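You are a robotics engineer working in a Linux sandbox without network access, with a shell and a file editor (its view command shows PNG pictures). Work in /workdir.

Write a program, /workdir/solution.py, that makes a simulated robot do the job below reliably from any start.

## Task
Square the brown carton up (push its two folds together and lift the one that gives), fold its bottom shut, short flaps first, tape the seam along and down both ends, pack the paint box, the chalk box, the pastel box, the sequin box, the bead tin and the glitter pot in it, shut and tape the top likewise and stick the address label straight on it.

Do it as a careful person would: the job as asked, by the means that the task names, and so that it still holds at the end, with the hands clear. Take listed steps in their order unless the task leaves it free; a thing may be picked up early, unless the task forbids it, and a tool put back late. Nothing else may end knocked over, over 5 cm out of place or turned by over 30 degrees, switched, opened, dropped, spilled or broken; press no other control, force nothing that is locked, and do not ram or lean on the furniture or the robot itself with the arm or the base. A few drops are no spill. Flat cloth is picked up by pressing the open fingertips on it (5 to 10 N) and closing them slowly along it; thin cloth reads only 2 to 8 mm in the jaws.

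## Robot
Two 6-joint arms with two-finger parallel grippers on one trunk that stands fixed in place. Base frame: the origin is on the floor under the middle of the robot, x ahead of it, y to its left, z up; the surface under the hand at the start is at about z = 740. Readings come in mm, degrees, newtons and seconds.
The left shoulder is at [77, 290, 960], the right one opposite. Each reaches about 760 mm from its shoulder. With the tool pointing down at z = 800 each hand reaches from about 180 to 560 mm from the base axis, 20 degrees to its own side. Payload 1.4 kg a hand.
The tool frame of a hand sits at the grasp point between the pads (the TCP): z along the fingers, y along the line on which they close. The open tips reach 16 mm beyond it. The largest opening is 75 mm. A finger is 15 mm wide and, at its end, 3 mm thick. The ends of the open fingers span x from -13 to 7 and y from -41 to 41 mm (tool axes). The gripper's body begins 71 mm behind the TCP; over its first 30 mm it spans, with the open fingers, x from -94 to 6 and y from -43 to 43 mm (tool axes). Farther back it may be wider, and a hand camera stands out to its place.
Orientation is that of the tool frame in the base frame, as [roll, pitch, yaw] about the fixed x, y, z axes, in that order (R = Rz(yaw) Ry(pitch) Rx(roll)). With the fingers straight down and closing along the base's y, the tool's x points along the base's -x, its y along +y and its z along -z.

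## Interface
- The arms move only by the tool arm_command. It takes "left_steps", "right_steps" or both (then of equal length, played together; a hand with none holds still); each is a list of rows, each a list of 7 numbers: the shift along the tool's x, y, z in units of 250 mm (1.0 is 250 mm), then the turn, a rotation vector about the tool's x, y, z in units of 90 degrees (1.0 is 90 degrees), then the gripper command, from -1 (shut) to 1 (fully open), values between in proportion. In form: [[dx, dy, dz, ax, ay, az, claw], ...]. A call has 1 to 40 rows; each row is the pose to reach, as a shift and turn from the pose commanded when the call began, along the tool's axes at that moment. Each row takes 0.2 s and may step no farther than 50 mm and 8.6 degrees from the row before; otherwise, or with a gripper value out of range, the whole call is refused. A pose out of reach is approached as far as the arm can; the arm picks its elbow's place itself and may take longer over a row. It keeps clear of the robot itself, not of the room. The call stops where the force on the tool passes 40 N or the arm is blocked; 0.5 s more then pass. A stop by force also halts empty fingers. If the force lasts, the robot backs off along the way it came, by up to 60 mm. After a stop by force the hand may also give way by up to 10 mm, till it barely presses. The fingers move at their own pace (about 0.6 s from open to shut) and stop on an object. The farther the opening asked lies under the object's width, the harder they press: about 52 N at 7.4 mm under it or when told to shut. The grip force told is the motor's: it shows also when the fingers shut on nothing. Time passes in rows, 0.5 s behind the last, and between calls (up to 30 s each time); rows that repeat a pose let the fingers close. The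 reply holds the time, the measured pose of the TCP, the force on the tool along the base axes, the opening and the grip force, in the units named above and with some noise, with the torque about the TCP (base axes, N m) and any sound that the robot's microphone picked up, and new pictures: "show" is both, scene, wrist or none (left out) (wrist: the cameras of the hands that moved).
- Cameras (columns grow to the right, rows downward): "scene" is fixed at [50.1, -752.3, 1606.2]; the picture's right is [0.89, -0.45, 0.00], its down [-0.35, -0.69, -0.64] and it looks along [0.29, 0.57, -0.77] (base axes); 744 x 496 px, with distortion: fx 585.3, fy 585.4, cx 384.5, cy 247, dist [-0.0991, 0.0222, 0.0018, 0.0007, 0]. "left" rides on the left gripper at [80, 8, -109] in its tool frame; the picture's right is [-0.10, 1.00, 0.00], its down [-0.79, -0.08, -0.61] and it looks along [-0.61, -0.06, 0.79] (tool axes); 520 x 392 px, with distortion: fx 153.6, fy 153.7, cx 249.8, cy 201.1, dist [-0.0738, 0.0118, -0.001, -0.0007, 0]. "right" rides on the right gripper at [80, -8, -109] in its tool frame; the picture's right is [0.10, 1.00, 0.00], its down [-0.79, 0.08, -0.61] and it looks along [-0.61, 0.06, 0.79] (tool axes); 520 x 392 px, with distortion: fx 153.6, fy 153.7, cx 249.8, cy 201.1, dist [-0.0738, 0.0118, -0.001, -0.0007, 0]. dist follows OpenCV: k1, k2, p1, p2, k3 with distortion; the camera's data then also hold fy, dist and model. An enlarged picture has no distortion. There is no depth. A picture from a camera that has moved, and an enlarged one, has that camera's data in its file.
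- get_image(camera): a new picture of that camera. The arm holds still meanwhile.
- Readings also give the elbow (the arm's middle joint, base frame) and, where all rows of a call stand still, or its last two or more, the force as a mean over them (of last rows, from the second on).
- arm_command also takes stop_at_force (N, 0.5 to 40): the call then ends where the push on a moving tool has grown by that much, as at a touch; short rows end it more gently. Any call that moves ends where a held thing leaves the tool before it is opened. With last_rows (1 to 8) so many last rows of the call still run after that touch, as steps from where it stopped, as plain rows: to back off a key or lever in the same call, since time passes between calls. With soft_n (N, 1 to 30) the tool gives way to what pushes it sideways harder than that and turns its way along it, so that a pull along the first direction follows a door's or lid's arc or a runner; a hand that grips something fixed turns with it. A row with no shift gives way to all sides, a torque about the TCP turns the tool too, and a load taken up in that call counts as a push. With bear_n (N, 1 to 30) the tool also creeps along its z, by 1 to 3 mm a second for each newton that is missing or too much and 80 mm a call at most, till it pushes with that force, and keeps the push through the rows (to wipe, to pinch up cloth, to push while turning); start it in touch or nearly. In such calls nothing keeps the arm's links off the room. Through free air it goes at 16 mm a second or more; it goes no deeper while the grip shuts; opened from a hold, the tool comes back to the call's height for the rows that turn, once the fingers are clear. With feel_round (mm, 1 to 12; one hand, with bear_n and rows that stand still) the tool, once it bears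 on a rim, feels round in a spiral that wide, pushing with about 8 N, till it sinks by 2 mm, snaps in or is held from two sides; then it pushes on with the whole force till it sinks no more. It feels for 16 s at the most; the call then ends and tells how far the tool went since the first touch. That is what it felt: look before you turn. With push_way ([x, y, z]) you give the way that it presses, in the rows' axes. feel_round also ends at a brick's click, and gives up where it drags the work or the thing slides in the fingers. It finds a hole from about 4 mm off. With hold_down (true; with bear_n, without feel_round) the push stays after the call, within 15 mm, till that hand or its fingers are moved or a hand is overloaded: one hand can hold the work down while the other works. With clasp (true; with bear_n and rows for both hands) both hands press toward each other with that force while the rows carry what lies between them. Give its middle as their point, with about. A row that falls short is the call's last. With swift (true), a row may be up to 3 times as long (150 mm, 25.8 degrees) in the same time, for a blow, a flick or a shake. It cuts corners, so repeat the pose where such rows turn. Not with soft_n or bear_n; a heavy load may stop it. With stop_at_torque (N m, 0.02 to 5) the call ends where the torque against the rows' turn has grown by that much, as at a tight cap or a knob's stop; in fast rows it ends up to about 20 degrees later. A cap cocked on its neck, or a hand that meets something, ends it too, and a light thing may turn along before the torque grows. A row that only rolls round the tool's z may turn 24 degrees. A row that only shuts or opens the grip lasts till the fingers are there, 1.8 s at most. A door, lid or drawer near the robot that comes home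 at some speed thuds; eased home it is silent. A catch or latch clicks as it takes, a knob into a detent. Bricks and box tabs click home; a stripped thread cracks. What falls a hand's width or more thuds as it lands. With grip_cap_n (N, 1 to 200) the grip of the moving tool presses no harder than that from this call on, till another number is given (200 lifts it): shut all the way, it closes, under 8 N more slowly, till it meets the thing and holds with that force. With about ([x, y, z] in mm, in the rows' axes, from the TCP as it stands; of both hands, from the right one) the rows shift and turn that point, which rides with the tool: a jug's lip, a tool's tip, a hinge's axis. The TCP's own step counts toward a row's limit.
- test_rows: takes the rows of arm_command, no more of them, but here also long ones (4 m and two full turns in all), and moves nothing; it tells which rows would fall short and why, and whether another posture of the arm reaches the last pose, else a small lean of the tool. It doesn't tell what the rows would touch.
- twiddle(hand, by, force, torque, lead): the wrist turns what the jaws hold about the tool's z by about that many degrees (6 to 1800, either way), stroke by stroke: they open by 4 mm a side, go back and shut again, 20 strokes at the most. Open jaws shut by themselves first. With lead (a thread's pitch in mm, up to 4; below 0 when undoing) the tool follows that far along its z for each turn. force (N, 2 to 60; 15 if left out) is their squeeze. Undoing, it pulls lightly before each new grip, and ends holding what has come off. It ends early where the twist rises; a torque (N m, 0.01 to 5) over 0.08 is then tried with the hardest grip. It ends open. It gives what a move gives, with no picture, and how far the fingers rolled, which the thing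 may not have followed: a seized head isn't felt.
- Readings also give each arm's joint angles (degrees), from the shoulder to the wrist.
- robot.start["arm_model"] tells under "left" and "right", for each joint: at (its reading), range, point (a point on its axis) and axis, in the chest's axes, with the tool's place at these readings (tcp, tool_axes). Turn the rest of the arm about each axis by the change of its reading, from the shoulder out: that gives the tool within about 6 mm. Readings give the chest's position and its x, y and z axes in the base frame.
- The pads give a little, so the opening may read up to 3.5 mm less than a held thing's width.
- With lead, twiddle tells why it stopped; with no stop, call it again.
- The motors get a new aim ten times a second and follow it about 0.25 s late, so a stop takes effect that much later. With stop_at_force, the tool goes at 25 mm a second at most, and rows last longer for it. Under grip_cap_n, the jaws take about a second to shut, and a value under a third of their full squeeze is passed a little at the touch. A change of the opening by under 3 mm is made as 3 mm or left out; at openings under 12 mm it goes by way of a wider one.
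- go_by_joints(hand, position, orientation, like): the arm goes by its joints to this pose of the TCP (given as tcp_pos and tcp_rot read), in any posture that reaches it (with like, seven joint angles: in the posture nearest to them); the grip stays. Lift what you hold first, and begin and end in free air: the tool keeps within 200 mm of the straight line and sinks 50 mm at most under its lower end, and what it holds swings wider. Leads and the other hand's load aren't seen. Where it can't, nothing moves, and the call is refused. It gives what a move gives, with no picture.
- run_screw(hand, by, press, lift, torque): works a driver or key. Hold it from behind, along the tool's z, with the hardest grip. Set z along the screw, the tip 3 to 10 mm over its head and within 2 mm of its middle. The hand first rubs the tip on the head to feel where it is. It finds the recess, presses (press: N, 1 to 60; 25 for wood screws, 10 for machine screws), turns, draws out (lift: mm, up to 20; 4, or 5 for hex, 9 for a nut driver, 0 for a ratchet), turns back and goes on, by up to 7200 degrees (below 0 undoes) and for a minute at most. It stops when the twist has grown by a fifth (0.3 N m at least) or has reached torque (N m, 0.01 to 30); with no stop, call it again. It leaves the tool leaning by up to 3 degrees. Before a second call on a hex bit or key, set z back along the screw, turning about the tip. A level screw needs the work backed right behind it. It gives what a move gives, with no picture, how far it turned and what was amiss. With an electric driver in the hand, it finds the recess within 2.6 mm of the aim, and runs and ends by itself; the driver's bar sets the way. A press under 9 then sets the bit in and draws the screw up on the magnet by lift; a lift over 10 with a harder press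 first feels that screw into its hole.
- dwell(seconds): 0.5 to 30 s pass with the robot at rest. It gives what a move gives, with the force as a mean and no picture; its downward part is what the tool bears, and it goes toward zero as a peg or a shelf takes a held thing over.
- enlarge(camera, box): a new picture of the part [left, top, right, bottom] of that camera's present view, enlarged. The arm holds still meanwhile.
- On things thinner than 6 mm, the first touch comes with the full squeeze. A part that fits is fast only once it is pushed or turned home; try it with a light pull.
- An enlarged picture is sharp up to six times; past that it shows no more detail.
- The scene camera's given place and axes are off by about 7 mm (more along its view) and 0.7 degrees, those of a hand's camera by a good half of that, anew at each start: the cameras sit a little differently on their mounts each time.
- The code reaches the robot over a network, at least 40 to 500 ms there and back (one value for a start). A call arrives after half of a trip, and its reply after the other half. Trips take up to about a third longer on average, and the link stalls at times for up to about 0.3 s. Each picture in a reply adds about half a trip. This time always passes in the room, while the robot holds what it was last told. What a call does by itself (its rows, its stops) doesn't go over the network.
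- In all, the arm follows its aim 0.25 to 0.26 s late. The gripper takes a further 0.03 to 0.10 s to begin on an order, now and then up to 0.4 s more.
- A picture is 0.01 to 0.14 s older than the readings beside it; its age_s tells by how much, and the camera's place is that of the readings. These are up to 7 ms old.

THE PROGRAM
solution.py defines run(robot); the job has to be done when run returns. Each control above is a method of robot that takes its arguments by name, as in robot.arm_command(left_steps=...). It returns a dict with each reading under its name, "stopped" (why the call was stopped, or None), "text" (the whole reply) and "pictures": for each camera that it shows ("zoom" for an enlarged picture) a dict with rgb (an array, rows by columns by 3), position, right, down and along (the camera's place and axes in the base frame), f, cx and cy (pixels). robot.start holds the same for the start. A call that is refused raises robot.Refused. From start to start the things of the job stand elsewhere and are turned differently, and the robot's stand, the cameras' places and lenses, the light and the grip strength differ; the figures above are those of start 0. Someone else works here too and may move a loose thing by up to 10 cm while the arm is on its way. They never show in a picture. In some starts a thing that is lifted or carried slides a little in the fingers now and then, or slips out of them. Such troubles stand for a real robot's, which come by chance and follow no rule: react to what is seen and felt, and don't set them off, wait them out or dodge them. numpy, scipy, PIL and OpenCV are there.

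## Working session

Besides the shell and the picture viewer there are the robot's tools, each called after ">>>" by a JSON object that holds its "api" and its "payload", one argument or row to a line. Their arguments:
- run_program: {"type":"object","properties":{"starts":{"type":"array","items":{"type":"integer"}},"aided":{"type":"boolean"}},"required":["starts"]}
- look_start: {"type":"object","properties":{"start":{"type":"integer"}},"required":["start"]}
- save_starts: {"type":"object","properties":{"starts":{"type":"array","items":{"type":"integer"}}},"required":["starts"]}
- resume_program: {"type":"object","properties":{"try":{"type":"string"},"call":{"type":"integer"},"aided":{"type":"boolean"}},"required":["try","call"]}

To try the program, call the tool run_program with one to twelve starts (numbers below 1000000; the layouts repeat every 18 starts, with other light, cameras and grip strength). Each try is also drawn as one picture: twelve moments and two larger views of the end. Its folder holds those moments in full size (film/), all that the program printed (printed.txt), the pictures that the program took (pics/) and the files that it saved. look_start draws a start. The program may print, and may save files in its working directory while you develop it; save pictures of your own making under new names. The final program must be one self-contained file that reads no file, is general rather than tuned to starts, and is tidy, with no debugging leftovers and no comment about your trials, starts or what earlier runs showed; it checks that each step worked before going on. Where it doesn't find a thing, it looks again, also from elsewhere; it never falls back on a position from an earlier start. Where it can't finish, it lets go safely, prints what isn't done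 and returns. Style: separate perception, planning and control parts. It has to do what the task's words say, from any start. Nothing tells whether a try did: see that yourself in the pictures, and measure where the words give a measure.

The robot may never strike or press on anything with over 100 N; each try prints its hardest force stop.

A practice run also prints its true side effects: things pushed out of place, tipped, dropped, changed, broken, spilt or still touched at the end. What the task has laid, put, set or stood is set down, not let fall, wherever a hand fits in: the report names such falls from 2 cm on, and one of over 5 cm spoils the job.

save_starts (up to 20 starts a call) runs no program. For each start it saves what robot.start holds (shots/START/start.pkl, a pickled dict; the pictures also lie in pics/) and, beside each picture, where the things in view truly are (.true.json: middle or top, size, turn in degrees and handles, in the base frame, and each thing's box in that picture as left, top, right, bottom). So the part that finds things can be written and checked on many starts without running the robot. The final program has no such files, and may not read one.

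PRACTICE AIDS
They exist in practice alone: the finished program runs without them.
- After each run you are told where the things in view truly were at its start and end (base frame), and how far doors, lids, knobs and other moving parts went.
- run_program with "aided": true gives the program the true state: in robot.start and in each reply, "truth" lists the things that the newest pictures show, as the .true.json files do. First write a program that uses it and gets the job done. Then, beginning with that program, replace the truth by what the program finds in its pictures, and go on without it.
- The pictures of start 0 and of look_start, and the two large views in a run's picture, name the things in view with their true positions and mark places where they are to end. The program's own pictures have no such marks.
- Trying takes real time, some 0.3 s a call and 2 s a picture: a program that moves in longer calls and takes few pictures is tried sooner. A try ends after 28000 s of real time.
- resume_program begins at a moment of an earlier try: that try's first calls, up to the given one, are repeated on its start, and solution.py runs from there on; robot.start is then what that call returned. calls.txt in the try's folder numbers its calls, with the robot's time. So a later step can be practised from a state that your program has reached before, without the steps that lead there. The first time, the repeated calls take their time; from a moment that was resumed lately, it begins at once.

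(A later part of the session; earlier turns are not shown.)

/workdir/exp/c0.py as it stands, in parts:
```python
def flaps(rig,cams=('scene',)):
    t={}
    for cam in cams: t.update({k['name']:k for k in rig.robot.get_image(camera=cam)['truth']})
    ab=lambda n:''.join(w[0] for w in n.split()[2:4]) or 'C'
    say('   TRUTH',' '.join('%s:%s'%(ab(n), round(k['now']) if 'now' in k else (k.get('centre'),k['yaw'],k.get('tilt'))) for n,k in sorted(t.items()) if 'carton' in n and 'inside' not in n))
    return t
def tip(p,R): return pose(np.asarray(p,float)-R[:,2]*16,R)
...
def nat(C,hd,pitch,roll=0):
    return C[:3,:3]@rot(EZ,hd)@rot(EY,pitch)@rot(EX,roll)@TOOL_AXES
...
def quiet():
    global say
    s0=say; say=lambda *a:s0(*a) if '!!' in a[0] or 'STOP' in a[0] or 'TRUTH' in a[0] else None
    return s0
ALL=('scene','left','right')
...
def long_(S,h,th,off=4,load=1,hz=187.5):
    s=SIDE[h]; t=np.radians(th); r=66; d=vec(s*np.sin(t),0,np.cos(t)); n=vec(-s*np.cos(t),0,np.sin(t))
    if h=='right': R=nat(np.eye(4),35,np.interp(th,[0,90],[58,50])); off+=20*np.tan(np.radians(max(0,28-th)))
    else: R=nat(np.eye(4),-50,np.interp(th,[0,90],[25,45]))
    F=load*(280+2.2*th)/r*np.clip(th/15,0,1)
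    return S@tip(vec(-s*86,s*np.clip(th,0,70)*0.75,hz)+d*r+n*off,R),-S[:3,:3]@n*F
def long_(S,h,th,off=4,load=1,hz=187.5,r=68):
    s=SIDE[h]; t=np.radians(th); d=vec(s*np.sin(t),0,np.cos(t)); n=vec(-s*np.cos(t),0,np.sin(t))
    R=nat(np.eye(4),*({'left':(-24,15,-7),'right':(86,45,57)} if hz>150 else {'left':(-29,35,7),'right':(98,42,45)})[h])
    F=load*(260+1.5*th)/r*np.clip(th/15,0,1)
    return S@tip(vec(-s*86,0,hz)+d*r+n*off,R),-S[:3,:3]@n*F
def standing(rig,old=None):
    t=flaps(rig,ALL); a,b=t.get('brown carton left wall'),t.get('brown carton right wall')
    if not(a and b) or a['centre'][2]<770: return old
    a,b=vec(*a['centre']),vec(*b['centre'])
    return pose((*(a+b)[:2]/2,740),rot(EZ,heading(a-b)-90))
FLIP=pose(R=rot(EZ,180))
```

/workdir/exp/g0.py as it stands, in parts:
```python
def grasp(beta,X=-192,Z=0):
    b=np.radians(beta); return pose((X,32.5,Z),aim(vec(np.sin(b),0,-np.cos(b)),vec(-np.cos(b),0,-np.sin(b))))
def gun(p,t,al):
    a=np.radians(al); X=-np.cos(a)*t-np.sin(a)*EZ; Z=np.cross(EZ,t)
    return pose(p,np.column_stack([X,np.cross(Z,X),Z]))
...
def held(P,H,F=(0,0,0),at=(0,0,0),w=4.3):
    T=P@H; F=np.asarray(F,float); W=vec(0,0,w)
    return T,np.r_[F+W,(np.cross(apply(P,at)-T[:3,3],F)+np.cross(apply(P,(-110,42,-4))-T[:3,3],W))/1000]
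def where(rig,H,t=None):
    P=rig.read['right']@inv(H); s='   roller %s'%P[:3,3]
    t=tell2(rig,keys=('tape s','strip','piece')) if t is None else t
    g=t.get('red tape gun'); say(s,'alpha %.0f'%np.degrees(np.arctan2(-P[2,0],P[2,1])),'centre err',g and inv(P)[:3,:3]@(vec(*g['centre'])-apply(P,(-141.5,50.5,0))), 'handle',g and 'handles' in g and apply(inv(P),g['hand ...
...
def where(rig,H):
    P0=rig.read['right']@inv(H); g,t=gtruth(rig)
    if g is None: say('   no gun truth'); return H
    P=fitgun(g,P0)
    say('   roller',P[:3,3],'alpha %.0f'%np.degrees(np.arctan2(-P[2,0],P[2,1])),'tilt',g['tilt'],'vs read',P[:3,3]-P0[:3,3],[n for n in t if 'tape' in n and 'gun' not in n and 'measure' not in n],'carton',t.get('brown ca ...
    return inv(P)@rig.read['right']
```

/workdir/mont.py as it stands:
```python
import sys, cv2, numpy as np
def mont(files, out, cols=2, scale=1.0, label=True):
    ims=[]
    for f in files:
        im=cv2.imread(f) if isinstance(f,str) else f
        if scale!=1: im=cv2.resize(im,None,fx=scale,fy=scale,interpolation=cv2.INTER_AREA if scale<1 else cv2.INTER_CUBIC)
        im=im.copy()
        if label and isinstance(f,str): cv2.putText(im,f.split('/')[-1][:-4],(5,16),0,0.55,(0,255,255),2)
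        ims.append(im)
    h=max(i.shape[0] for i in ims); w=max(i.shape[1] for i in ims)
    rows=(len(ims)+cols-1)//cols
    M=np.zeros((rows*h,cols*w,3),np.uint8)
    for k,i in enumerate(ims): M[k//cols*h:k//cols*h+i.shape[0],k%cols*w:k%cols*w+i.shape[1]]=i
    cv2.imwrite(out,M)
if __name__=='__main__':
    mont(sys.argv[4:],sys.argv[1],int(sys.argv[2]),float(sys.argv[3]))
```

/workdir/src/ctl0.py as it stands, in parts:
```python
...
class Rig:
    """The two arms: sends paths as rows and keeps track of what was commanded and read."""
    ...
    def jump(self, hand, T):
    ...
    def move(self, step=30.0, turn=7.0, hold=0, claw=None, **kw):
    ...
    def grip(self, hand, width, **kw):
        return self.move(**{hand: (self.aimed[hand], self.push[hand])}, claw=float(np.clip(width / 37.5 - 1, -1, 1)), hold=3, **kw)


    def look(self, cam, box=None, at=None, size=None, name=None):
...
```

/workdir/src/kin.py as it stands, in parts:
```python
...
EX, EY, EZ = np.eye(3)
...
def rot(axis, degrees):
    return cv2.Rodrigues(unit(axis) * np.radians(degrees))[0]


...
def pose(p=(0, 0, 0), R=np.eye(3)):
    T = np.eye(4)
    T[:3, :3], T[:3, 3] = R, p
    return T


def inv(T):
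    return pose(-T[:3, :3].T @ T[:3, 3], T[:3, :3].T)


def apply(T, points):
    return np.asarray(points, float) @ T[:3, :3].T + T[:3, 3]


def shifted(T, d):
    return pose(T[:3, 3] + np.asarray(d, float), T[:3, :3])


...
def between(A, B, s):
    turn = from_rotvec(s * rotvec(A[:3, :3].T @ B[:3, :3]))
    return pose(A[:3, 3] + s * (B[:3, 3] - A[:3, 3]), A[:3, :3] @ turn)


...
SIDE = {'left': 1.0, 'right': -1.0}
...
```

```bash
cd /workdir && wc -l src/*.py && cat src/kin.py src/ctl0.py src/dev.py
```

```text
   33 src/body.py
   32 src/cam0.py
  146 src/ctl0.py
   45 src/dev.py
  141 src/kin.py
   22 src/vik.py
  419 total
import numpy as np
import cv2
from scipy.spatial.transform import Rotation, Slerp
from scipy.optimize import least_squares

# ------------------------------------------------------------------ geometry
EX, EY, EZ = np.eye(3)


def vec(*v):
    return np.array(v, float)


def unit(v):
    v = np.asarray(v, float)
    return v / np.linalg.norm(v)


def rot(axis, degrees):
    return cv2.Rodrigues(unit(axis) * np.radians(degrees))[0]


def rotvec(R):
    """Rotation vector in degrees."""
    return np.degrees(Rotation.from_matrix(R).as_rotvec())


def from_rotvec(degrees):
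    return cv2.Rodrigues(np.radians(np.asarray(degrees, float)))[0]


def pose(p=(0, 0, 0), R=np.eye(3)):
    T = np.eye(4)
    T[:3, :3], T[:3, 3] = R, p
    return T


def inv(T):
    return pose(-T[:3, :3].T @ T[:3, 3], T[:3, :3].T)


def apply(T, points):
    return np.asarray(points, float) @ T[:3, :3].T + T[:3, 3]


def shifted(T, d):
    return pose(T[:3, 3] + np.asarray(d, float), T[:3, :3])


def about(point, axis, degrees):
    """The motion that turns round an axis through a point."""
    R = rot(axis, degrees)
    return pose(np.asarray(point, float) - R @ point, R)


def aim(z, x):
    """The orientation with this z axis and its x axis as near to x as can be."""
    z = unit(z)
    x = unit(np.asarray(x, float) - z * np.dot(x, z))
    return np.column_stack([x, np.cross(z, x), z])


def between(A, B, s):
    turn = from_rotvec(s * rotvec(A[:3, :3].T @ B[:3, :3]))
    return pose(A[:3, 3] + s * (B[:3, 3] - A[:3, 3]), A[:3, :3] @ turn)


def gap(A, B):
    """Distance (mm) and angle (degrees) between two poses."""
    return np.linalg.norm(A[:3, 3] - B[:3, 3]), np.linalg.norm(rotvec(A[:3, :3].T @ B[:3, :3]))


def wrap(degrees, period=360.0):
    return (degrees + period / 2) % period - period / 2


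def heading(v):
    return np.degrees(np.arctan2(v[1], v[0]))


# ---------------------------------------------------------------- kinematics
SIDE = {'left': 1.0, 'right': -1.0}
JOINT_RANGE = np.array([[-148, 173], [-88, 118], [2, 175], [-88, 88], [2, 178], [-118, 118]], float)
UPPER_ARM, FOREARM, WRIST = 264.0, vec(245.0, 0, 60.0), 74.0
HAND = vec(166.3, 0, -44.0)
TOOL_AXES = np.array([[0, 0, 1], [0, 1, 0], [-1, 0, 0]], float)


def link_frames(hand, q):
    """Frames of the six links and of the tool."""
    s = SIDE[hand]
    steps = [pose((60, 300 * s, 960), rot(EZ, -s * q[0])), pose((20, 0, 0), rot(EY, q[1])),
             pose((0, 0, UPPER_ARM), rot(EY, q[2] - 90)), pose(FOREARM, rot(EY, q[3])),
             pose((WRIST, 0, 0), rot(EZ, s * (q[4] - 90))), pose(R=rot(EX, -s * q[5])), pose(HAND, TOOL_AXES)]
    frames = [steps[0]]
    for step in steps[1:]:
        frames.append(frames[-1] @ step)
    return frames


def forward(hand, q):
    return link_frames(hand, q)[-1]


def postures(hand, T):
    """All joint angles that give the tool this pose, whatever the joints' ranges."""
    s = SIDE[hand]
    R = T[:3, :3] @ TOOL_AXES.T
    w = T[:3, 3] - R @ HAND - vec(60, 300 * s, 960)
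    found = []
    for turn in (0.0, 180.0):
        azimuth = wrap(heading(w) + turn)
        back = rot(EZ, -azimuth)
        M, centre = back @ R, back @ w
        pitch = np.degrees(np.arctan2(-M[2, 0], M[0, 0]))
        yaw = np.degrees(np.arcsin(np.clip(M[1, 0], -1, 1)))
        roll = np.degrees(np.arctan2(-M[1, 2], M[1, 1]))
        x = centre[0] - 20 - WRIST * np.cos(np.radians(pitch))
        z = centre[2] + WRIST * np.sin(np.radians(pitch))
        reach, fore = np.hypot(x, z), np.linalg.norm(FOREARM)
        c = (reach ** 2 - UPPER_ARM ** 2 - fore ** 2) / (2 * UPPER_ARM * fore)
        if abs(c) > 1:
            continue
        bend = np.arccos(c)
        q2 = np.degrees(np.arctan2(x, z) - np.arctan2(fore * np.sin(bend), UPPER_ARM + fore * np.cos(bend)))
        q3 = np.degrees(bend + np.arctan2(FOREARM[2], FOREARM[0]))
        found.append(vec(-s * azimuth, wrap(q2), q3, wrap(pitch - q2 - q3 + 90), 90 + s * yaw, -s * roll))
    return found


def joint_margin(q):
    return min((q - JOINT_RANGE[:, 0]).min(), (JOINT_RANGE[:, 1] - q).min())


def inverse(hand, T):
    """The posture with the most room to the joints' ends, and that room in degrees."""
    found = postures(hand, T)
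    if not found:
        return None, -180.0
    q = max(found, key=joint_margin)
    return q, joint_margin(q)

# ------------------------------------------------------------------- control
LINK_MASSES = [(1, (0, 0, 132), 1.47), (2, (122, 0, 50), 0.98), (3, (50, 0, 10), 0.47), (4, (10, 0, 0), 0.4), (5, (70, 0, 0), 0.7)]


def gravity_torques(hand, q):
    frames, s = link_frames(hand, q), SIDE[hand]
    axes = [-s * EZ, EY, EY, EY, s * EZ, -s * EX]
    torques = np.zeros(6)
    for link, centre, mass in LINK_MASSES:
        p = apply(frames[link], centre)
        for j in range(link + 1):
            a, r = frames[j][:3, :3] @ axes[j], p - frames[j][:3, 3]
            torques[j] += 9.81e-3 * mass * (a[1] * r[0] - a[0] * r[1])
    return torques


STIFFNESS = vec(80, 80, 80, 10, 10, 10)


def jacobian(hand, q):
    """Row j: the tool's motion (m, rad) for a radian of joint j."""
    frames, s = link_frames(hand, q), SIDE[hand]
    axes = np.array([f[:3, :3] @ a for f, a in zip(frames, [-s * EZ, EY, EY, EY, s * EZ, -s * EX])])
    arms = np.array([frames[-1][:3, 3] - f[:3, 3] for f in frames[:6]]) / 1000
    return np.hstack([np.cross(axes, arms), axes])


class ArmModel:
    def __init__(self, hand):
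        self.hand, self.offset, self.mount = hand, np.zeros(6), np.eye(4)

    def error(self, q):
        t = gravity_torques(self.hand, q)
        return self.offset + vec(0, 0.02, 0.04, 0.05, 0, 0) * t + vec(0, 0.1, 0.1, 0.15, 0.36, 0) * np.tanh(t / 0.1)

    def to_true(self, T):
        q, _ = inverse(self.hand, T)
        return T if q is None else forward(self.hand, q + self.error(q))

    def to_reading(self, T):
        q, m = inverse(self.hand, T)
        if q is None: raise ValueError('out of reach %s' % T[:3, 3])
        return forward(self.hand, q - self.error(q))


class Rig:
    """The two arms: sends paths as rows and keeps track of what was commanded and read."""

    def __init__(self, robot):
        self.robot = robot; self.raw = {}
        self.read, self.q, self.force, self.opening, self.aimed = {}, {}, {}, {}, {}
        self.model = {h: ArmModel(h) for h in SIDE}
        dev_calibration(self)
        if 'left_tcp_pos' in robot.start: self.take(robot.start)
        else: self.opening = dict(left=0, right=0)
        self.aimed, self.cmd, self.push = dict(self.read), dict(self.raw), {h: np.zeros(6) for h in SIDE}
        self.claw = {h: float(np.clip(self.opening[h] / 37.5 - 1, -1, 1)) for h in SIDE}
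        robot.attach(self)

    def take(self, reply):
        self.reply = reply
        for h in SIDE:
            if h + '_tcp_pos' in reply:
                R = Rotation.from_euler('xyz', reply[h + '_tcp_rot'], degrees=True).as_matrix()
                self.raw[h] = pose(reply[h + '_tcp_pos'], R); self.read[h] = self.model[h].to_true(self.raw[h])
                self.q[h] = np.delete(reply[h + '_joint angles'], 2)
                self.force[h] = np.array(reply.get(h + '_mean force', reply[h + '_wrist_force']))
                self.opening[h] = reply[h + '_opening']
        return reply

    def command_for(self, hand, T, push):
        q, m = inverse(hand, T)
        if q is None: raise ValueError('out of reach %s' % T[:3, 3])
        if m < 1: say('   !! margin', hand, m, q)
        return forward(hand, q - self.model[hand].error(q) + np.degrees(jacobian(hand, q) @ push / STIFFNESS))

    def jump(self, hand, T):
        C = self.command_for(hand, T, np.zeros(6))
        rpy = Rotation.from_matrix(C[:3, :3]).as_euler('xyz', degrees=True)
        self.take(self.robot.go_by_joints(hand=hand, position=C[:3, 3].tolist(), orientation=rpy.tolist()))
        self.aimed[hand], self.cmd[hand], self.push[hand] = T, C, np.zeros(6)
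        if self.reply['stopped']: self.aimed[hand], self.cmd[hand] = self.read[hand], self.raw[hand]; say('JUMP STOP', self.reply['stopped'])
        say('jump', hand, self.reply['stopped'], self.read[hand][:3, 3] - T[:3, 3])
        return self.reply

    def move(self, step=30.0, turn=7.0, hold=0, claw=None, **kw):
        paths = {h: kw.pop(h) for h in SIDE if h in kw}
        def norm(w):
            T, f = w if isinstance(w, tuple) else (w, np.zeros(6))
            f = np.asarray(f, float)
            return T, (f if len(f) == 6 else np.r_[f, np.cross(T[:3, 2] * 0.014, f)])
        paths = {h: [(self.aimed[h], self.push[h])] + [norm(w) for w in (p if isinstance(p, list) else [p])] for h, p in paths.items()}
        if claw is not None:
            for h in paths:
                self.claw[h] = claw.get(h, self.claw[h]) if isinstance(claw, dict) else claw
        rows = {h: [] for h in paths}
        for k in range(1, len(next(iter(paths.values())))):
            gaps = [gap(p[k - 1][0], p[k][0]) for p in paths.values()] + [gap(self.cmd[h] if k == 1 else self.command_for(h, *p[k - 1]), self.command_for(h, *p[k])) for h, p in paths.items()]
            n = int(max(max(d / step, a / turn) for d, a in gaps) + 0.999) or 1
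            for h, p in paths.items():
                rows[h] += [(between(p[k - 1][0], p[k][0], i / n), p[k - 1][1] + (p[k][1] - p[k - 1][1]) * i / n) for i in range(1, n + 1)]
        for h in rows:
            rows[h] += rows[h][-1:] * hold
        total = len(next(iter(rows.values())))
        for first in range(0, total, 40):
            steps, cmds = {}, {}
            for h in rows:
                cmds[h] = [self.command_for(h, *w) for w in rows[h][first:first + 40]]
                local = [inv(self.cmd[h]) @ C for C in cmds[h]]
                steps[h + '_steps'] = [[*(D[:3, 3] / 250), *(rotvec(D[:3, :3]) / 90), self.claw[h]] for D in local]
            self.take(self.robot.arm_command(**steps, **kw))
            for h in rows:
                if self.reply['stopped']:
                    self.aimed[h], self.cmd[h], self.push[h] = self.read[h], self.raw[h], np.zeros(6)
                else:
                    (self.aimed[h], self.push[h]), self.cmd[h] = rows[h][first:first + 40][-1], cmds[h][-1]
            if self.reply['stopped']:
                break
        extra = [l for l in self.reply['text'].split('\n') if not l.startswith(('stops so far', 't:', 'left_', 'right_', 'chest', 'left joints', 'right joints'))]
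        for h in rows:
            G = rows[h][-1][0]
            say('move', self.robot.n(), h[0], self.read[h][:3, 3].round(), 'err', (self.read[h][:3, 3] - G[:3, 3]).round(), '%.0fd' % gap(self.read[h], G)[1], 'F', self.force[h], 'o', self.opening[h], extra or '')
        return self.reply

    def grip(self, hand, width, **kw):
        return self.move(**{hand: (self.aimed[hand], self.push[hand])}, claw=float(np.clip(width / 37.5 - 1, -1, 1)), hold=3, **kw)


    def look(self, cam, box=None, at=None, size=None, name=None):
        if at is not None:
            p = self.robot.start['pictures'][cam] if cam == 'scene' and 'scene' in self.robot.start['pictures'] else None
            if cam == 'scene':
                p = SCENE; T = pose(p['position'], aim(p['along'], p['right']))
            else:
                s = SIDE[cam]; p = dict(f=153.6, cx=250, cy=201); T = self.read[cam] @ pose((80, 8 * s, -109), aim(vec(-0.61, -0.06 * s, 0.79), vec(-0.1 * s, 1, 0)))
            c = apply(inv(T), at); u = c[:2] / c[2] * p['f'] + (p['cx'], p['cy']); r = size / 2 / c[2] * p['f']
            W, H = (744, 496) if cam == 'scene' else (520, 392)
            box = [max(0, u[0] - r), max(0, u[1] - r * H / W), min(W, u[0] + r), min(H, u[1] + r * H / W)]
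        if box is None: box = [0, 0, 744, 496] if cam == 'scene' else [0, 0, 520, 392]
        r = self.robot.enlarge(camera=cam, box=[int(b) for b in box]); v = View(r['pictures']['zoom'])
        if cam != 'scene': v.T = self.read[cam] @ inv(self.raw[cam]) @ v.T @ self.model[cam].mount
        self.n = getattr(self, 'n', 0) + 1
        name = 'v%02d_%s' % (self.n, name or cam)
        cv2.imwrite(name + '.png', v.rgb[:, :, ::-1]); pickle.dump((v.T, v.K, dict(self.read)), open(name + '.pkl', 'wb'))
        return v
import pickle, traceback, base64, zlib, copy
np.set_printoptions(precision=1,suppress=True,linewidth=170)
_logf=open('dev.txt','w')
def say(*a):
    print(*a,file=_logf,flush=True)
RESUME=None
class Rec:
    """dev only: records all calls."""
    def __init__(self, robot):
        self.robot=robot; self.start=robot.start; self.Refused=robot.Refused; self.log=[('start',{},self.strip(robot.start))]; self.states={}; self.rig=None
        self.base=RESUME[0] if RESUME else 0
    def n(self): return self.base+len(self.log)-1
    def strip(self,r):
        d={k:v for k,v in r.items() if k not in('pictures',)}
        d['pictures']={c:{k:v for k,v in p.items() if k!='rgb'} for c,p in (r.get('pictures') or {}).items()}
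        return d
    def snap(self):
        if self.rig: self.states[self.n()]=copy.deepcopy({k:getattr(self.rig,k) for k in ('aimed','cmd','push','claw','read','raw','q','force','opening','memo')})
    def attach(self,rig):
        self.rig=rig; rig.memo={}
        if RESUME: rig.__dict__.update(pickle.loads(zlib.decompress(base64.b64decode(RESUME[1]))))
    def __getattr__(self,name):
        f=getattr(self.robot,name)
        def g(**kw):
            self.snap(); r=f(**kw); self.log.append((name,kw,self.strip(r))); return r
        return g
    def save(self):
        self.snap(); pickle.dump(self.log,open('log.pkl','wb')); pickle.dump(self.states,open('states.pkl','wb'))
def run(robot):
    robot=Rec(robot)
    try: experiment(robot)
    except Exception: say(traceback.format_exc()); print('EXC',traceback.format_exc()[-400:])
    finally: robot.save()
def look_pose(hand,eye,target,roll=0):
    s=SIDE[hand]
    along=unit(np.array(target,float)-eye)
    best=None
    for r in range(-180,180,15):
        Rc=aim(along,rot(along,r)@np.cross(along,vec(0.01,0,1)))
        Ct=aim(vec(-0.61,-0.06*s,0.79),vec(-0.1*s,1,0))
        T=pose(eye,Rc)@inv(pose((80,8*s,-109),Ct))
        q,m=inverse(hand,T)
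        sc=min(m,15)-abs(wrap(r-roll))*0.05
        if best is None or sc>best[0]: best=(sc,T,m)
    return best[1],best[2]
```

```bash
cd /workdir && cat exp/cal4.py exp/g0.py exp/c0.py exp/e17.py; cat b show; cat src/cam0.py src/body.py
```

```text
SCENE=dict(position=[-28.8,-765.7,1527.5],right=[0.6766,-0.7364,0],along=[0.5484,0.5038,-0.6674],f=627.3,cx=384.5,cy=247)
def dev_calibration(rig):
    rig.model['left'].offset=vec(0.19,0.0,0.1,1.5,-0.03,0.36); rig.model['left'].mount=pose((0,1.8,2),from_rotvec((0.25,0,-0.03)))
    rig.model['right'].offset=vec(-0.44,-0.45,1.1,0.5,-0.65,-1.4); rig.model['right'].mount=pose((0.6,-2.7,-3.6),from_rotvec((0.2,-0.33,-0.3)))
DOWN=aim(-EZ,-EX)
def truth(rig,name=None):
    t={k['name']:k for k in rig.robot.get_image(camera='scene')['truth']}
    return t if name is None else t.get(name)
def tell(rig,cam='scene'):
    t={k['name']:k for k in rig.robot.get_image(camera=cam)['truth']}
    ab=lambda n:''.join(w[0] for w in n.split()[2:4]) or 'C'
    say('   TRUTH',' '.join('%s:%s'%(ab(n), round(k['now']) if 'now' in k else (k.get('centre'),k['yaw'],k.get('tilt'))) for n,k in sorted(t.items()) if ('carton' in n or 'gun' in n) and 'inside' not in n))
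    return t
def grasp(beta,X=-192,Z=0):
    b=np.radians(beta); return pose((X,32.5,Z),aim(vec(np.sin(b),0,-np.cos(b)),vec(-np.cos(b),0,-np.sin(b))))
def gun(p,t,al):
    a=np.radians(al); X=-np.cos(a)*t-np.sin(a)*EZ; Z=np.cross(EZ,t)
    return pose(p,np.column_stack([X,np.cross(Z,X),Z]))
def tell2(rig,cam='scene',keys=('gun','tape')):
    t={k['name']:k for k in rig.robot.get_image(camera=cam)['truth']}
    for n,k in t.items():
        if any(w in n for w in keys): say('   T',{a:b for a,b in k.items() if a not in('box',)})
    return t
def held(P,H,F=(0,0,0),at=(0,0,0),w=4.3):
    T=P@H; F=np.asarray(F,float); W=vec(0,0,w)
    return T,np.r_[F+W,(np.cross(apply(P,at)-T[:3,3],F)+np.cross(apply(P,(-110,42,-4))-T[:3,3],W))/1000]
def where(rig,H,t=None):
    P=rig.read['right']@inv(H); s='   roller %s'%P[:3,3]
    t=tell2(rig,keys=('tape s','strip','piece')) if t is None else t
    g=t.get('red tape gun'); say(s,'alpha %.0f'%np.degrees(np.arctan2(-P[2,0],P[2,1])),'centre err',g and inv(P)[:3,:3]@(vec(*g['centre'])-apply(P,(-141.5,50.5,0))), 'handle',g and 'handles' in g and apply(inv(P),g['handles'][0]),[n for n in t if 'tape' in n and 'gun' not in n and 'measure' not in n],'carton',t.get('brown carton',{}).get('centre'))
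def gtruth(rig):
    for cam in ('scene','left','right'):
        t={k['name']:k for k in rig.robot.get_image(camera=cam)['truth']}
        g=t.get('red tape gun')
        if g and 'handles' in g: return g,t
    return None,t
def fitgun(g,P0):
    def res(x):
        P=pose(P0[:3,3]+x[:3],from_rotvec(x[3:])@P0[:3,:3])
        return np.r_[apply(P,(-141.5,50.5,0))-g['centre'],apply(P,(-235,32.5,0))-g['handles'][0],2*(np.degrees(np.arccos(P[2,2]))-g['tilt']),2*wrap(heading(P[:2,0])-g['yaw'])*np.hypot(*P[:2,0]),0.05*x[3:]]
    x=least_squares(res,np.zeros(6)).x
    return pose(P0[:3,3]+x[:3],from_rotvec(x[3:])@P0[:3,:3])
def where(rig,H):
    P0=rig.read['right']@inv(H); g,t=gtruth(rig)
    if g is None: say('   no gun truth'); return H
    P=fitgun(g,P0)
    say('   roller',P[:3,3],'alpha %.0f'%np.degrees(np.arctan2(-P[2,0],P[2,1])),'tilt',g['tilt'],'vs read',P[:3,3]-P0[:3,3],[n for n in t if 'tape' in n and 'gun' not in n and 'measure' not in n],'carton',t.get('brown carton',{}).get('centre'))
    return inv(P)@rig.read['right']
def flaps(rig,cams=('scene',)):
    t={}
    for cam in cams: t.update({k['name']:k for k in rig.robot.get_image(camera=cam)['truth']})
    ab=lambda n:''.join(w[0] for w in n.split()[2:4]) or 'C'
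    say('   TRUTH',' '.join('%s:%s'%(ab(n), round(k['now']) if 'now' in k else (k.get('centre'),k['yaw'],k.get('tilt'))) for n,k in sorted(t.items()) if 'carton' in n and 'inside' not in n))
    return t
def tip(p,R): return pose(np.asarray(p,float)-R[:,2]*16,R)
def clasp_hand(h,C,pitch,off,gam=35,half=121.7,sg=-1):
    s=SIDE[h]; d=rot(EY,pitch)@EX; n=-s*EY; g=np.radians(gam)
    return C@tip(-n*(half+off),aim(np.cos(g)*n+np.sin(g)*d,sg*d))
def nat(C,hd,pitch,roll=0):
    return C[:3,:3]@rot(EZ,hd)@rot(EY,pitch)@rot(EX,roll)@TOOL_AXES
def clasp_path(C,off,f,gam,spin,lift=0.0):
    return {h:(clasp_hand(h,C,spin,off,gam),-SIDE[h]*C[:3,1]*f+EZ*lift) for h in SIDE}
def cat(ws): return {h:[w[h] for w in ws] for h in SIDE}
def roll_hand(h,C,spin,off,fw=0.22,dn=0.22,half=121.7):
    s=SIDE[h]; n=-s*EY; z=vec(fw,-s*np.sqrt(1-fw*fw-dn*dn),-dn)
    R=from_rotvec(np.degrees(np.arcsin(np.hypot(fw,dn)))*unit(np.cross(n,z)))@aim(n,rot(EY,spin)@-EX)
    return C@tip(-n*(half+off),R)
def roll_path(C,off,f,spin,lift=0.0,**k):
    return {h:(roll_hand(h,C,spin,off,**k),-SIDE[h]*C[:3,1]*f+EZ*lift) for h in SIDE}
def brief(rig,s,F):
    t={}
    for cam in('scene','left','right'): t.update({k['name']:k for k in rig.robot.get_image(camera=cam)['truth']})
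    o=[]
    for h in SIDE:
        w=t.get('brown carton %s wall'%h); o+=[h[0],w and apply(inv(F),w['centre']).round(),'tip',apply(inv(F)@rig.read[h],(0,0,16)).round(),'F',rig.force[h][1]]
    k=t.get('brown carton',{}); print(s,*o,k.get('tilt'),k.get('yaw'),t.get('brown carton left wall',{}).get('now'),file=_logf,flush=True)
def roll_best(h,C,spin,off):
    fws=np.arange(-0.1,0.5,0.01); T=np.array([roll_hand(h,C,spin,off,fw=f) for f in fws]); q,m=inverse_many(h,T)
    return T[np.argmax(np.minimum(m,10)-0.1*abs(q[:,3])-20*abs(fws))]
def roll_path(C,off,f,spin,lift=0.0):
    return {h:(roll_best(h,C,spin,off),-SIDE[h]*C[:3,1]*f+EZ*lift) for h in SIDE}
def quiet():
    global say
    s0=say; say=lambda *a:s0(*a) if '!!' in a[0] or 'STOP' in a[0] or 'TRUTH' in a[0] else None
    return s0
ALL=('scene','left','right')
def short(S,h,th,r=None,off=4,load=1,hz=183.5):
    s=SIDE[h]; t=np.radians(th); r=r or np.interp(th,[0,90,140],[68,60,58]); d=vec(0,-s*np.sin(t),np.cos(t)); n=vec(0,s*np.cos(t),np.sin(t))
    p=np.radians(np.interp(th,[0,90,150],[20,48,72])); z=unit(vec(np.interp(th,[0,90,150],[0.42,0.35,0.25]),-s*np.cos(p),-np.sin(p)))
    F=load*(200+1.6*th)/r*np.clip(th/15,0,1)
    return S@tip(vec(0,s*122,hz)+d*r+n*off,aim(z,vec(-0.4,s*np.sin(p),-np.cos(p)))),-S[:3,:3]@n*F
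def long_(S,h,th,off=4,load=1,hz=187.5):
    s=SIDE[h]; t=np.radians(th); r=66; d=vec(s*np.sin(t),0,np.cos(t)); n=vec(-s*np.cos(t),0,np.sin(t))
    if h=='right': R=nat(np.eye(4),35,np.interp(th,[0,90],[58,50])); off+=20*np.tan(np.radians(max(0,28-th)))
    else: R=nat(np.eye(4),-50,np.interp(th,[0,90],[25,45]))
    F=load*(280+2.2*th)/r*np.clip(th/15,0,1)
    return S@tip(vec(-s*86,s*np.clip(th,0,70)*0.75,hz)+d*r+n*off,R),-S[:3,:3]@n*F
def long_(S,h,th,off=4,load=1,hz=187.5,r=68):
    s=SIDE[h]; t=np.radians(th); d=vec(s*np.sin(t),0,np.cos(t)); n=vec(-s*np.cos(t),0,np.sin(t))
    R=nat(np.eye(4),*({'left':(-24,15,-7),'right':(86,45,57)} if hz>150 else {'left':(-29,35,7),'right':(98,42,45)})[h])
    F=load*(260+1.5*th)/r*np.clip(th/15,0,1)
    return S@tip(vec(-s*86,0,hz)+d*r+n*off,R),-S[:3,:3]@n*F
def standing(rig,old=None):
    t=flaps(rig,ALL); a,b=t.get('brown carton left wall'),t.get('brown carton right wall')
    if not(a and b) or a['centre'][2]<770: return old
    a,b=vec(*a['centre']),vec(*b['centre'])
    return pose((*(a+b)[:2]/2,740),rot(EZ,heading(a-b)-90))
FLIP=pose(R=rot(EZ,180))
def experiment(robot):
    rig=Rig(robot); S=pose((374.4,-81,740),rot(EZ,-11))
    both=lambda f,ths,**k:{h:[f(S,h,t,**k) for t in ths] for h in SIDE}
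    up=lambda h:shifted(long_(S,h,0,off=25)[0],(0,0,45))
    rig.move(**{h:[shifted(between(rig.aimed[h],up(h),0.5),(0,SIDE[h]*30,25)),up(h)] for h in SIDE})
    rig.move(**both(long_,[0],off=15),step=10)
    for top in (20,50,90):
        rig.move(**both(long_,range({20:0,50:25,90:55}[top],top+1,5)),step=10,hold=1); flaps(rig,ALL)
    rig.look('scene',at=apply(S,(0,0,150)),size=500)
    s0=quiet()
    rig.move(**both(long_,range(80,20,-10),load=0),step=15); flaps(rig,ALL)
    rig.move(**{h:shifted(rig.aimed[h],(0,SIDE[h]*120,40)) for h in SIDE}); S=standing(rig,S)
    G=pose((446,-473,769),rot(EZ,23))@pose((141.5,-50.5,0)); H=grasp(20,-195,-2)@FLIP
    rig.jump('right',shifted(G@H,(0,0,130)))
    rig.move(right=shifted(G@H,(0,0,45)),claw=0.3)
    rig.move(right=G@H,step=10,hold=2)
    rig.grip('right',0)
    rig.move(right=held(shifted(G,(0,0,120)),H,w=3.7),step=10,hold=2); globals()['say']=s0; where(rig,H)
    rig.look('scene',at=apply(G,(-140,50,80)),size=500); rig.look('right')
    t=S[:3,1]; P=gun(apply(S,(20,-215,150)),t,85)
    P0=shifted(G,(0,0,120))
    rig.move(right=[held(shifted(between(P0@H,P@H,s),(0,0,60*np.sin(np.pi*s)))@inv(H),H,w=3.7) for s in np.arange(1,11)/10],step=20,turn=5,hold=2); where(rig,H)
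    rig.look('scene',at=apply(P,(-100,0,0)),size=600); rig.look('right')
#!/bin/bash
cd /workdir; ./build.sh src/kin.py src/vik.py src/body.py src/cam0.py src/ctl0.py src/dev.py exp/cal4.py "$@"; [ -n "$R" ] && python3 embed.py $R; python3 dry.py > tmp/dry.out 2>&1; n=$(wc -l < tmp/dry.out); if [ $n -gt 10 ]; then head -4 tmp/dry.out | cut -c1-200; echo "... $n lines"; tail -4 tmp/dry.out | cut -c1-200; else cut -c1-200 tmp/dry.out; fi; date
#!/bin/bash
cd /workdir; d=$(ls -d runs/* | tail -1); rm -f tmp/a.png; date; grep -v '^jump' $d/dev.txt | sed "s/; the commanded pose now lies on the row's line, as far along as the tool got//; s/the force on the tool changed by as much as was asked/touch/" | cut -c1-${W:-220} | grep -v "${V:-^$}" | tail -${N:-60}; ls $d/v*.png >/dev/null 2>&1 && python3 mont.py tmp/a.png ${1:-3} ${2:-0.7} $(ls $d/v*.png)

class View:
    """A picture with its camera."""

    def __init__(self, picture, T=None):
        self.rgb = np.asarray(picture['rgb'], np.uint8)
        self.K = np.array([[picture['f'], 0, picture['cx']], [0, picture.get('fy', picture['f']), picture['cy']], [0, 0, 1.0]])
        self.T = pose(picture['position'], aim(picture['along'], picture['right'])) if T is None else T
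        if picture.get('dist') is not None:
            self.rgb = cv2.undistort(self.rgb, self.K, np.asarray(picture['dist'], float))
        self.size = self.rgb.shape[1::-1]

    def project(self, points):
        c = apply(inv(self.T), points)
        z = np.where(c[..., 2:] > 1, c[..., 2:], np.nan)
        return c[..., :2] / z * self.K[[0, 1], [0, 1]] + self.K[:2, 2]

    def rays(self, pixels):
        xy = (np.asarray(pixels, float) - self.K[:2, 2]) / self.K[[0, 1], [0, 1]]
        return np.concatenate([xy, np.ones_like(xy[..., :1])], -1) @ self.T[:3, :3].T

    def on_plane(self, pixels, plane):
        d, o = self.rays(pixels), self.T[:3, 3]
        return o + d * (np.dot(plane[:3, 3] - o, plane[:3, 2]) / (d @ plane[:3, 2]))[..., None]

    def flatten(self, plane, lo, hi, step=1.0, image=None):
        x, y = np.meshgrid(np.arange(lo[0], hi[0], step), np.arange(lo[1], hi[1], step))
        uv = np.nan_to_num(self.project(apply(plane, np.stack([x, y, 0 * x], -1))), nan=-9).astype(np.float32)
        return cv2.remap(self.rgb if image is None else image, uv, None, cv2.INTER_LINEAR)

def level(z):
    return pose((0, 0, z))

def hand_balls(opening):
    """The gripper as balls (x, y, z, radius) in the tool frame; the two fingertips come first."""
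    half = opening / 2
    finger = [(0.5, 1.5, 11, 5), (-5, 3, -2, 10), (-7, 6, -20, 14), (-28, 6, -23, 13), (-12, 8, -45, 19), (-45, 8, -42, 16),
              (-72, 8, -54, 13), (-45, 8, -62, 18), (-87, 8, -64, 11)]
    balls = [(x, s * (half + y), z, r) for x, y, z, r in finger for s in (1, -1)]
    balls += [(x, y, -86, 17) for x in (-79, -44, -9) for y in (-28, 0, 28)]
    balls += [(-44, 0, z, 32) for z in (-112, -140, -168)] + [(85, 0, -122, 23), (48, 0, -122, 11), (18, 0, -122, 11)]
    return np.array(balls, float)


def arm_balls(hand, T, opening=0.0):
    """Gripper, wrist and forearm as balls in the base frame for a stack of poses, and the room left to the joints' ends."""
    q, room = inverse_many(hand, T)
    balls = hand_balls(opening)
    centres = T[..., None, :3, 3] + np.einsum('...ij,kj->...ki', T[..., :3, :3], balls[:, :3])
    a, upper, pitch = np.radians([-SIDE[hand] * q[..., 0], q[..., 1], q[..., 1] + q[..., 2] + q[..., 3] - 90])
    out = np.stack([np.cos(a), np.sin(a), 0 * a], -1)
    elbow = vec(60, 300 * SIDE[hand], 960) + out * (20 + UPPER_ARM * np.sin(upper))[..., None] + EZ * (UPPER_ARM * np.cos(upper))[..., None]
    wrist = T[..., :3, 3] - T[..., :3, :3] @ vec(44, 0, 166.3) - WRIST * (out * np.cos(pitch)[..., None] - EZ * np.sin(pitch)[..., None])
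    fore = np.stack([wrist + (elbow - wrist) * s for s in (0, 0.25, 0.5, 0.75, 1)], -2)
    return np.concatenate([centres, fore], -2), np.r_[balls[:, 3], [45] * 5], room


def box_distance(points, frame, half):
    """Signed distance from a box, given by the pose of its middle and its half sizes."""
    d = np.abs((points - frame[:3, 3]) @ frame[:3, :3]) - half
    return np.linalg.norm(np.maximum(d, 0), axis=-1) + np.minimum(d.max(-1), 0)


def ball_distance(a, ra, b, rb):
    return (np.linalg.norm(a[..., :, None, :] - b[..., None, :, :], axis=-1) - ra[:, None] - rb).min((-1, -2))
```

```bash
cd /workdir && cat tools.py; cat exp/e16.py exp/e14.py; ls runs; ls runs/032_start4
```

```text
import json, glob, pickle, sys
exec(open('/workdir/src/kin.py').read())
exec(open('/workdir/src/cam0.py').read())
from mont import mont
np.set_printoptions(precision=2,suppress=True,linewidth=170)
def pic(f):
    f=f[:-4] if f.endswith('.png') else f
    p=json.load(open(f+'.json')); p['rgb']=cv2.imread(f+'.png')[:,:,::-1].copy(); return p
def view(f): return View(pic(f))
def save(n,rgb): cv2.imwrite(n,rgb[:,:,::-1] if rgb.ndim==3 else rgb)
def last(): return sorted(glob.glob('/workdir/runs/*'))[-1]
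def tcp(r,h): return pose(r[h+'_tcp_pos'],Rotation.from_euler('xyz',r[h+'_tcp_rot'],degrees=True).as_matrix())
def dview(f):
    f=f[:-4] if f.endswith('.png') else f
    T,K,read=pickle.load(open(f+'.pkl','rb'))[:3]
    v=View(dict(rgb=cv2.imread(f+'.png')[:,:,::-1].copy(),f=K[0,0],cx=K[0,2],cy=K[1,2]),T); v.read=read; return v
def grid(im,lo,step,every=20):
    im=np.ascontiguousarray(im)
    for a in (0,1):
        n=im.shape[1-a]
        for v in range(int(np.ceil(lo[a]/every))*every,int(lo[a]+n*step),every):
            k=int((v-lo[a])/step); o=im.copy()
            cv2.line(o,(k,0) if a==0 else (0,k),(k,im.shape[0]) if a==0 else (im.shape[1],k),(255,255,0) if v else (255,0,0),1)
            im=cv2.addWeighted(im,.7,o,.3,0)
            cv2.putText(im,str(v),(k+1,10) if a==0 else (0,k-1),0,0.33,(0,255,255),1)
    return im
exec(open('/workdir/src/vik.py').read())
exec(open('/workdir/src/body.py').read())
def experiment(robot):
    rig=Rig(robot); S=pose((372.5,-84.5,740),rot(EZ,-11))
    both=lambda f,ths,**k:{h:[f(S,h,t,**k) for t in ths] for h in SIDE}
    rig.move(**both(short,range(0,51,10),load=0),step=15)
    rig.move(**both(short,range(55,121,5)),step=10,hold=1); flaps(rig,ALL)
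    for top in (135,150,160):
        rig.move(**both(short,range(top-10,top+1,5)),step=10,hold=1); flaps(rig,ALL)
    rig.look('scene',at=apply(S,(0,0,150)),size=500)
    rig.move(**both(short,range(150,50,-10),load=0),step=15); flaps(rig,ALL)
    rig.move(**{h:shifted(short(S,h,40)[0],(0,SIDE[h]*20,50)) for h in SIDE})
    up=lambda h:shifted(long_(S,h,0,off=25)[0],(0,0,45))
    rig.move(**{h:up(h) for h in SIDE})
    rig.move(**both(long_,[0],off=15),step=10); flaps(rig,ALL)
    for top in (20,50,90):
        rig.move(**both(long_,range({20:0,50:25,90:55}[top],top+1,5)),step=10,hold=1); flaps(rig,ALL)
        rig.look('scene',at=apply(S,(0,0,150)),size=500)
    rig.move(**both(long_,range(80,20,-10),load=0),step=15); flaps(rig,ALL)
    rig.move(**{h:shifted(rig.aimed[h],(0,SIDE[h]*90,40)) for h in SIDE}); flaps(rig,ALL)
    rig.look('scene',at=apply(S,(0,0,150)),size=500); rig.look('left',at=apply(S,(0,0,180)),size=400)
def experiment(robot):
    global say
    rig=Rig(robot); F=6; s0=say; say=lambda *a:s0(*a) if '!!' in a[0] or 'STOP' in a[0] else None
    c=truth(rig,'brown carton'); a0=-35
    C=pose((*c['centre'][:2],830),rot(EZ,c['yaw']+90))
    for h in SIDE: rig.jump(h,roll_best(h,shifted(C,(0,0,80)),a0,60))
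    rig.move(**roll_path(C,25,0,a0),step=15,claw=-1); rig.move(**roll_path(C,2,F,a0),step=5,hold=2)
    D=lambda z:pose((370,-85,z),rot(EZ,-11))
    brief(rig,0,C)
    rig.move(**cat([roll_path(shifted(C,(0,0,20)),2,F,a0,.6),roll_path(D(915),2,F,a0,.6)]),step=10); brief(rig,0,D(915))
    for s in range(15,91,15):
        rig.move(**cat([roll_path(D(915),2,F,a0+k,.6) for k in (s-10,s-5,s)]),turn=4); brief(rig,s,D(915)@pose(R=rot(EY,s)))
    rig.move(**roll_path(D(873),2,F,a0+90),step=5,hold=1); brief(rig,90,D(873))
    rig.move(**roll_path(D(873),40,0,a0+90),step=8); brief(rig,90,D(873))
    rig.look('scene',at=vec(370,-85,870),size=600)
002_start4
003_start4
004_start4
005_start4
006_start4
007_start4
008_start4
009_start4
010_start4
011_start4
012_start4
013_start4
014_start4
015_start4
016_start4
017_start4
018_start4
019_start4
020_start4
021_start4
022_start4
023_start4
024_start4
025_start4
026_start4
027_start4
028_start4
029_start4
030_start4
031_start4
032_start4
calls.txt
dev.txt
film
film.png
log.pkl
pics
printed.txt
solution.py
states.pkl
v01_scene.pkl
v01_scene.png
v02_scene.pkl
v02_scene.png
v03_right.pkl
v03_right.png
v04_scene.pkl
v04_scene.png
v05_right.pkl
v05_right.png
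```

View /workdir/tmp/sheet.png

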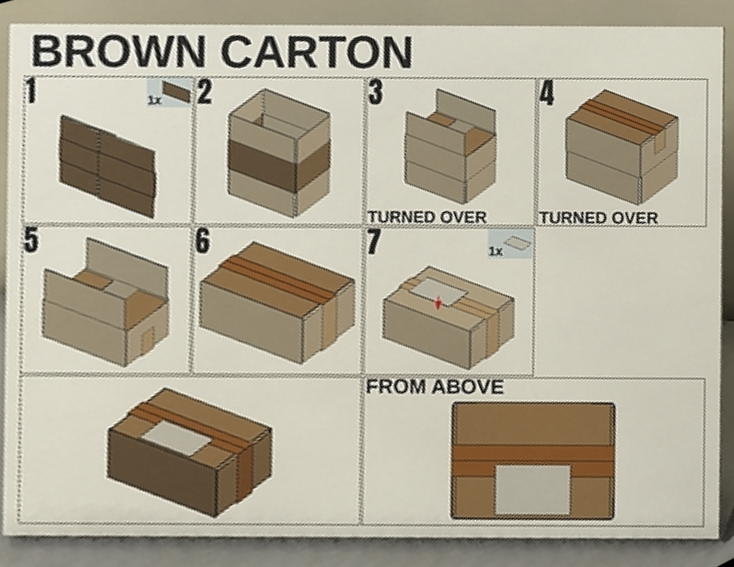

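View /workdir/runs/032_start4/film.png

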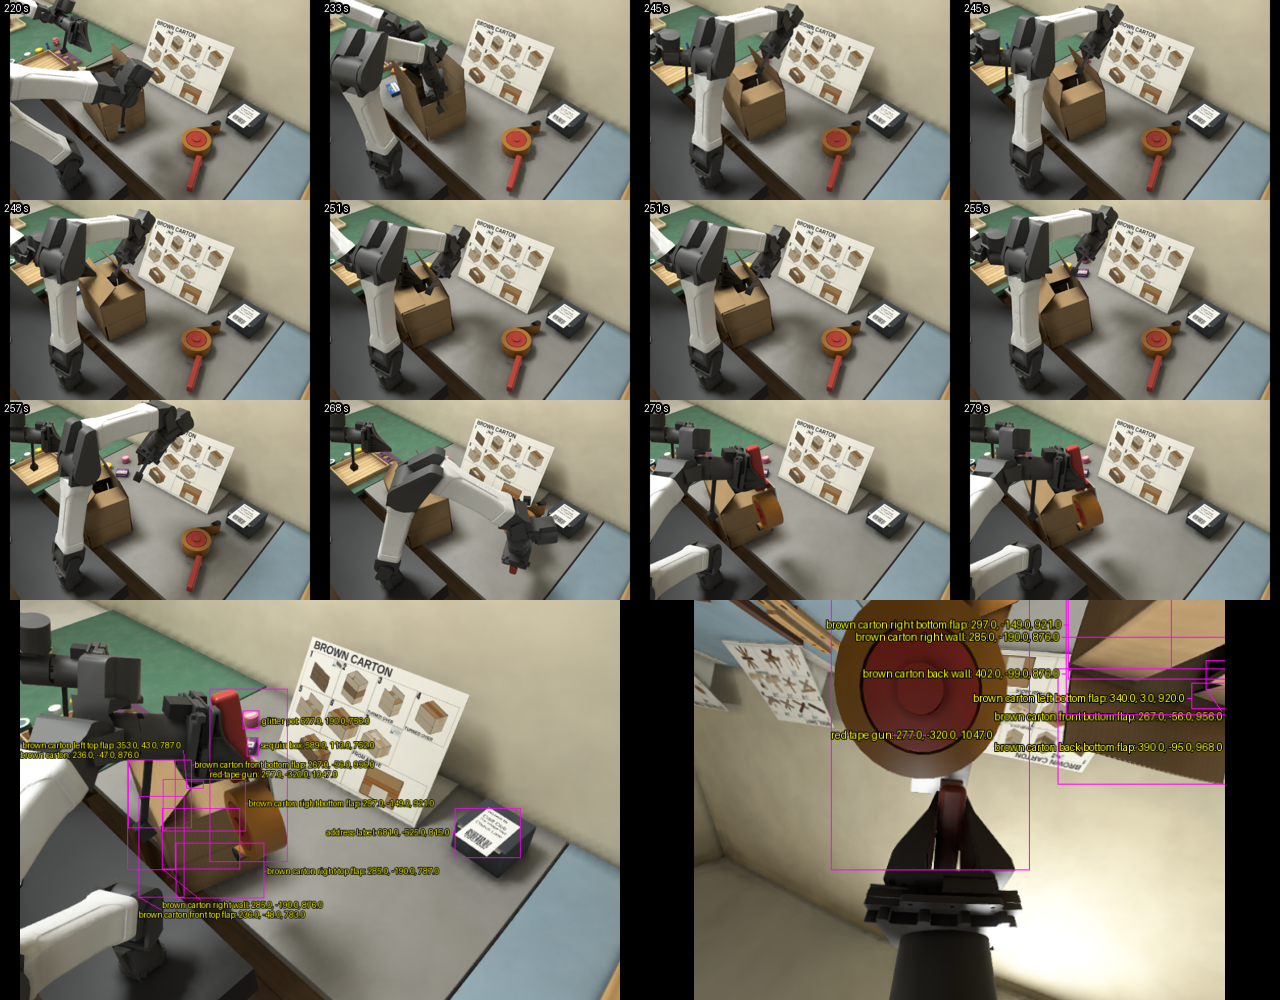

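```bash
cd /workdir && cat >> exp/c0.py <<'EOF'
def seam_hold(S,th,y=85,r=70,hz=187.5,F=None,pitch=50):
    t=np.radians(th); R=nat(S,-90,pitch)
    f=2*(260+1.5*th)/r*np.sin(t) if F is None else F
    return tip(apply(S,(0,y,hz+r*np.cos(t)+5*np.sin(t))),R),-EZ*f
def seam_open(th,r=70): return float(np.clip((2*(86-r*np.sin(np.radians(th)))+2*np.cos(np.radians(th))*3)/37.5-1,-1,1))
EOF
cat > exp/e18.py <<'EOF'
def experiment(robot):
    rig=Rig(robot); S=pose((374.4,-81,740),rot(EZ,-11))
    both=lambda f,ths,**k:{h:[f(S,h,t,**k) for t in ths] for h in SIDE}
    up=lambda h:shifted(long_(S,h,0,off=25)[0],(0,0,45))
    s0=quiet()
    rig.move(**{h:[shifted(between(rig.aimed[h],up(h),0.5),(0,SIDE[h]*30,25)),up(h)] for h in SIDE})
    rig.move(**both(long_,[0],off=15),step=10)
    rig.move(**both(long_,range(0,16,5)),step=10,hold=1); flaps(rig,ALL)
    for ths in (range(20,51,5),range(55,91,5)):
        rig.move(right=[long_(S,'right',t) for t in ths],left=[long_(S,'left',15,load=np.cos(np.radians(t))) for t in ths],step=10,hold=1); flaps(rig,ALL)
    globals()['say']=s0
    rig.move(right=long_(S,'right',90,load=2.2),hold=1); S=standing(rig,S)
    rig.move(left=[long_(S,'left',t) for t in range(15,91,5)],step=10,hold=1); flaps(rig,ALL)
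    rig.move(left=long_(S,'left',90,load=2.2),hold=1); flaps(rig,ALL)
    rig.look('scene',at=apply(S,(0,0,150)),size=500)
    quiet()
    rig.move(**both(long_,range(80,20,-10),load=0),step=15); flaps(rig,ALL)
    rig.move(**{h:shifted(rig.aimed[h],(0,SIDE[h]*120,40)) for h in SIDE}); S=standing(rig,S)
    G=pose((446,-473,769),rot(EZ,23))@pose((141.5,-50.5,0)); H=grasp(20,-195,-2)@FLIP
    rig.jump('right',shifted(G@H,(0,0,130)))
    rig.move(left=shifted(seam_hold(S,45,F=0)[0],(0,0,40)),claw=1)
    globals()['say']=s0
    rig.move(left=seam_hold(S,45,F=0),step=10)
    for th in (55,70,90):
        rig.move(left=[seam_hold(S,t) for t in (th-8,th)],step=6,claw=seam_open(th),hold=1); flaps(rig,ALL)
    rig.move(left=seam_hold(S,90,F=22),hold=2); S=standing(rig,S); rig.memo['S']=S
    rig.look('scene',at=apply(S,(0,0,150)),size=500); rig.look('left')
    quiet()
    rig.move(right=shifted(G@H,(0,0,45)),claw=0.3)
    rig.move(right=G@H,step=10,hold=2)
    rig.grip('right',0)
    rig.move(right=held(shifted(G,(0,0,120)),H,w=3.7),step=10,hold=2)
    t=S[:3,1]; P=gun(apply(S,(0,-175,140)),t,88)
    P0=shifted(G,(0,0,120))
    rig.move(right=[held(shifted(between(P0@H,P@H,s),(0,0,60*np.sin(np.pi*s)))@inv(H),H,w=3.7) for s in np.arange(1,11)/10],step=20,turn=5,hold=2); globals()['say']=s0; rig.memo['H']=where(rig,H)
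    rig.look('scene',at=apply(P,(-60,0,0)),size=500); rig.look('right'); rig.look('left')
EOF
R=31:169 ./b exp/g0.py exp/c0.py exp/e18.py
```

```text
resume 031_start4 169
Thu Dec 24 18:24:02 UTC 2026
```

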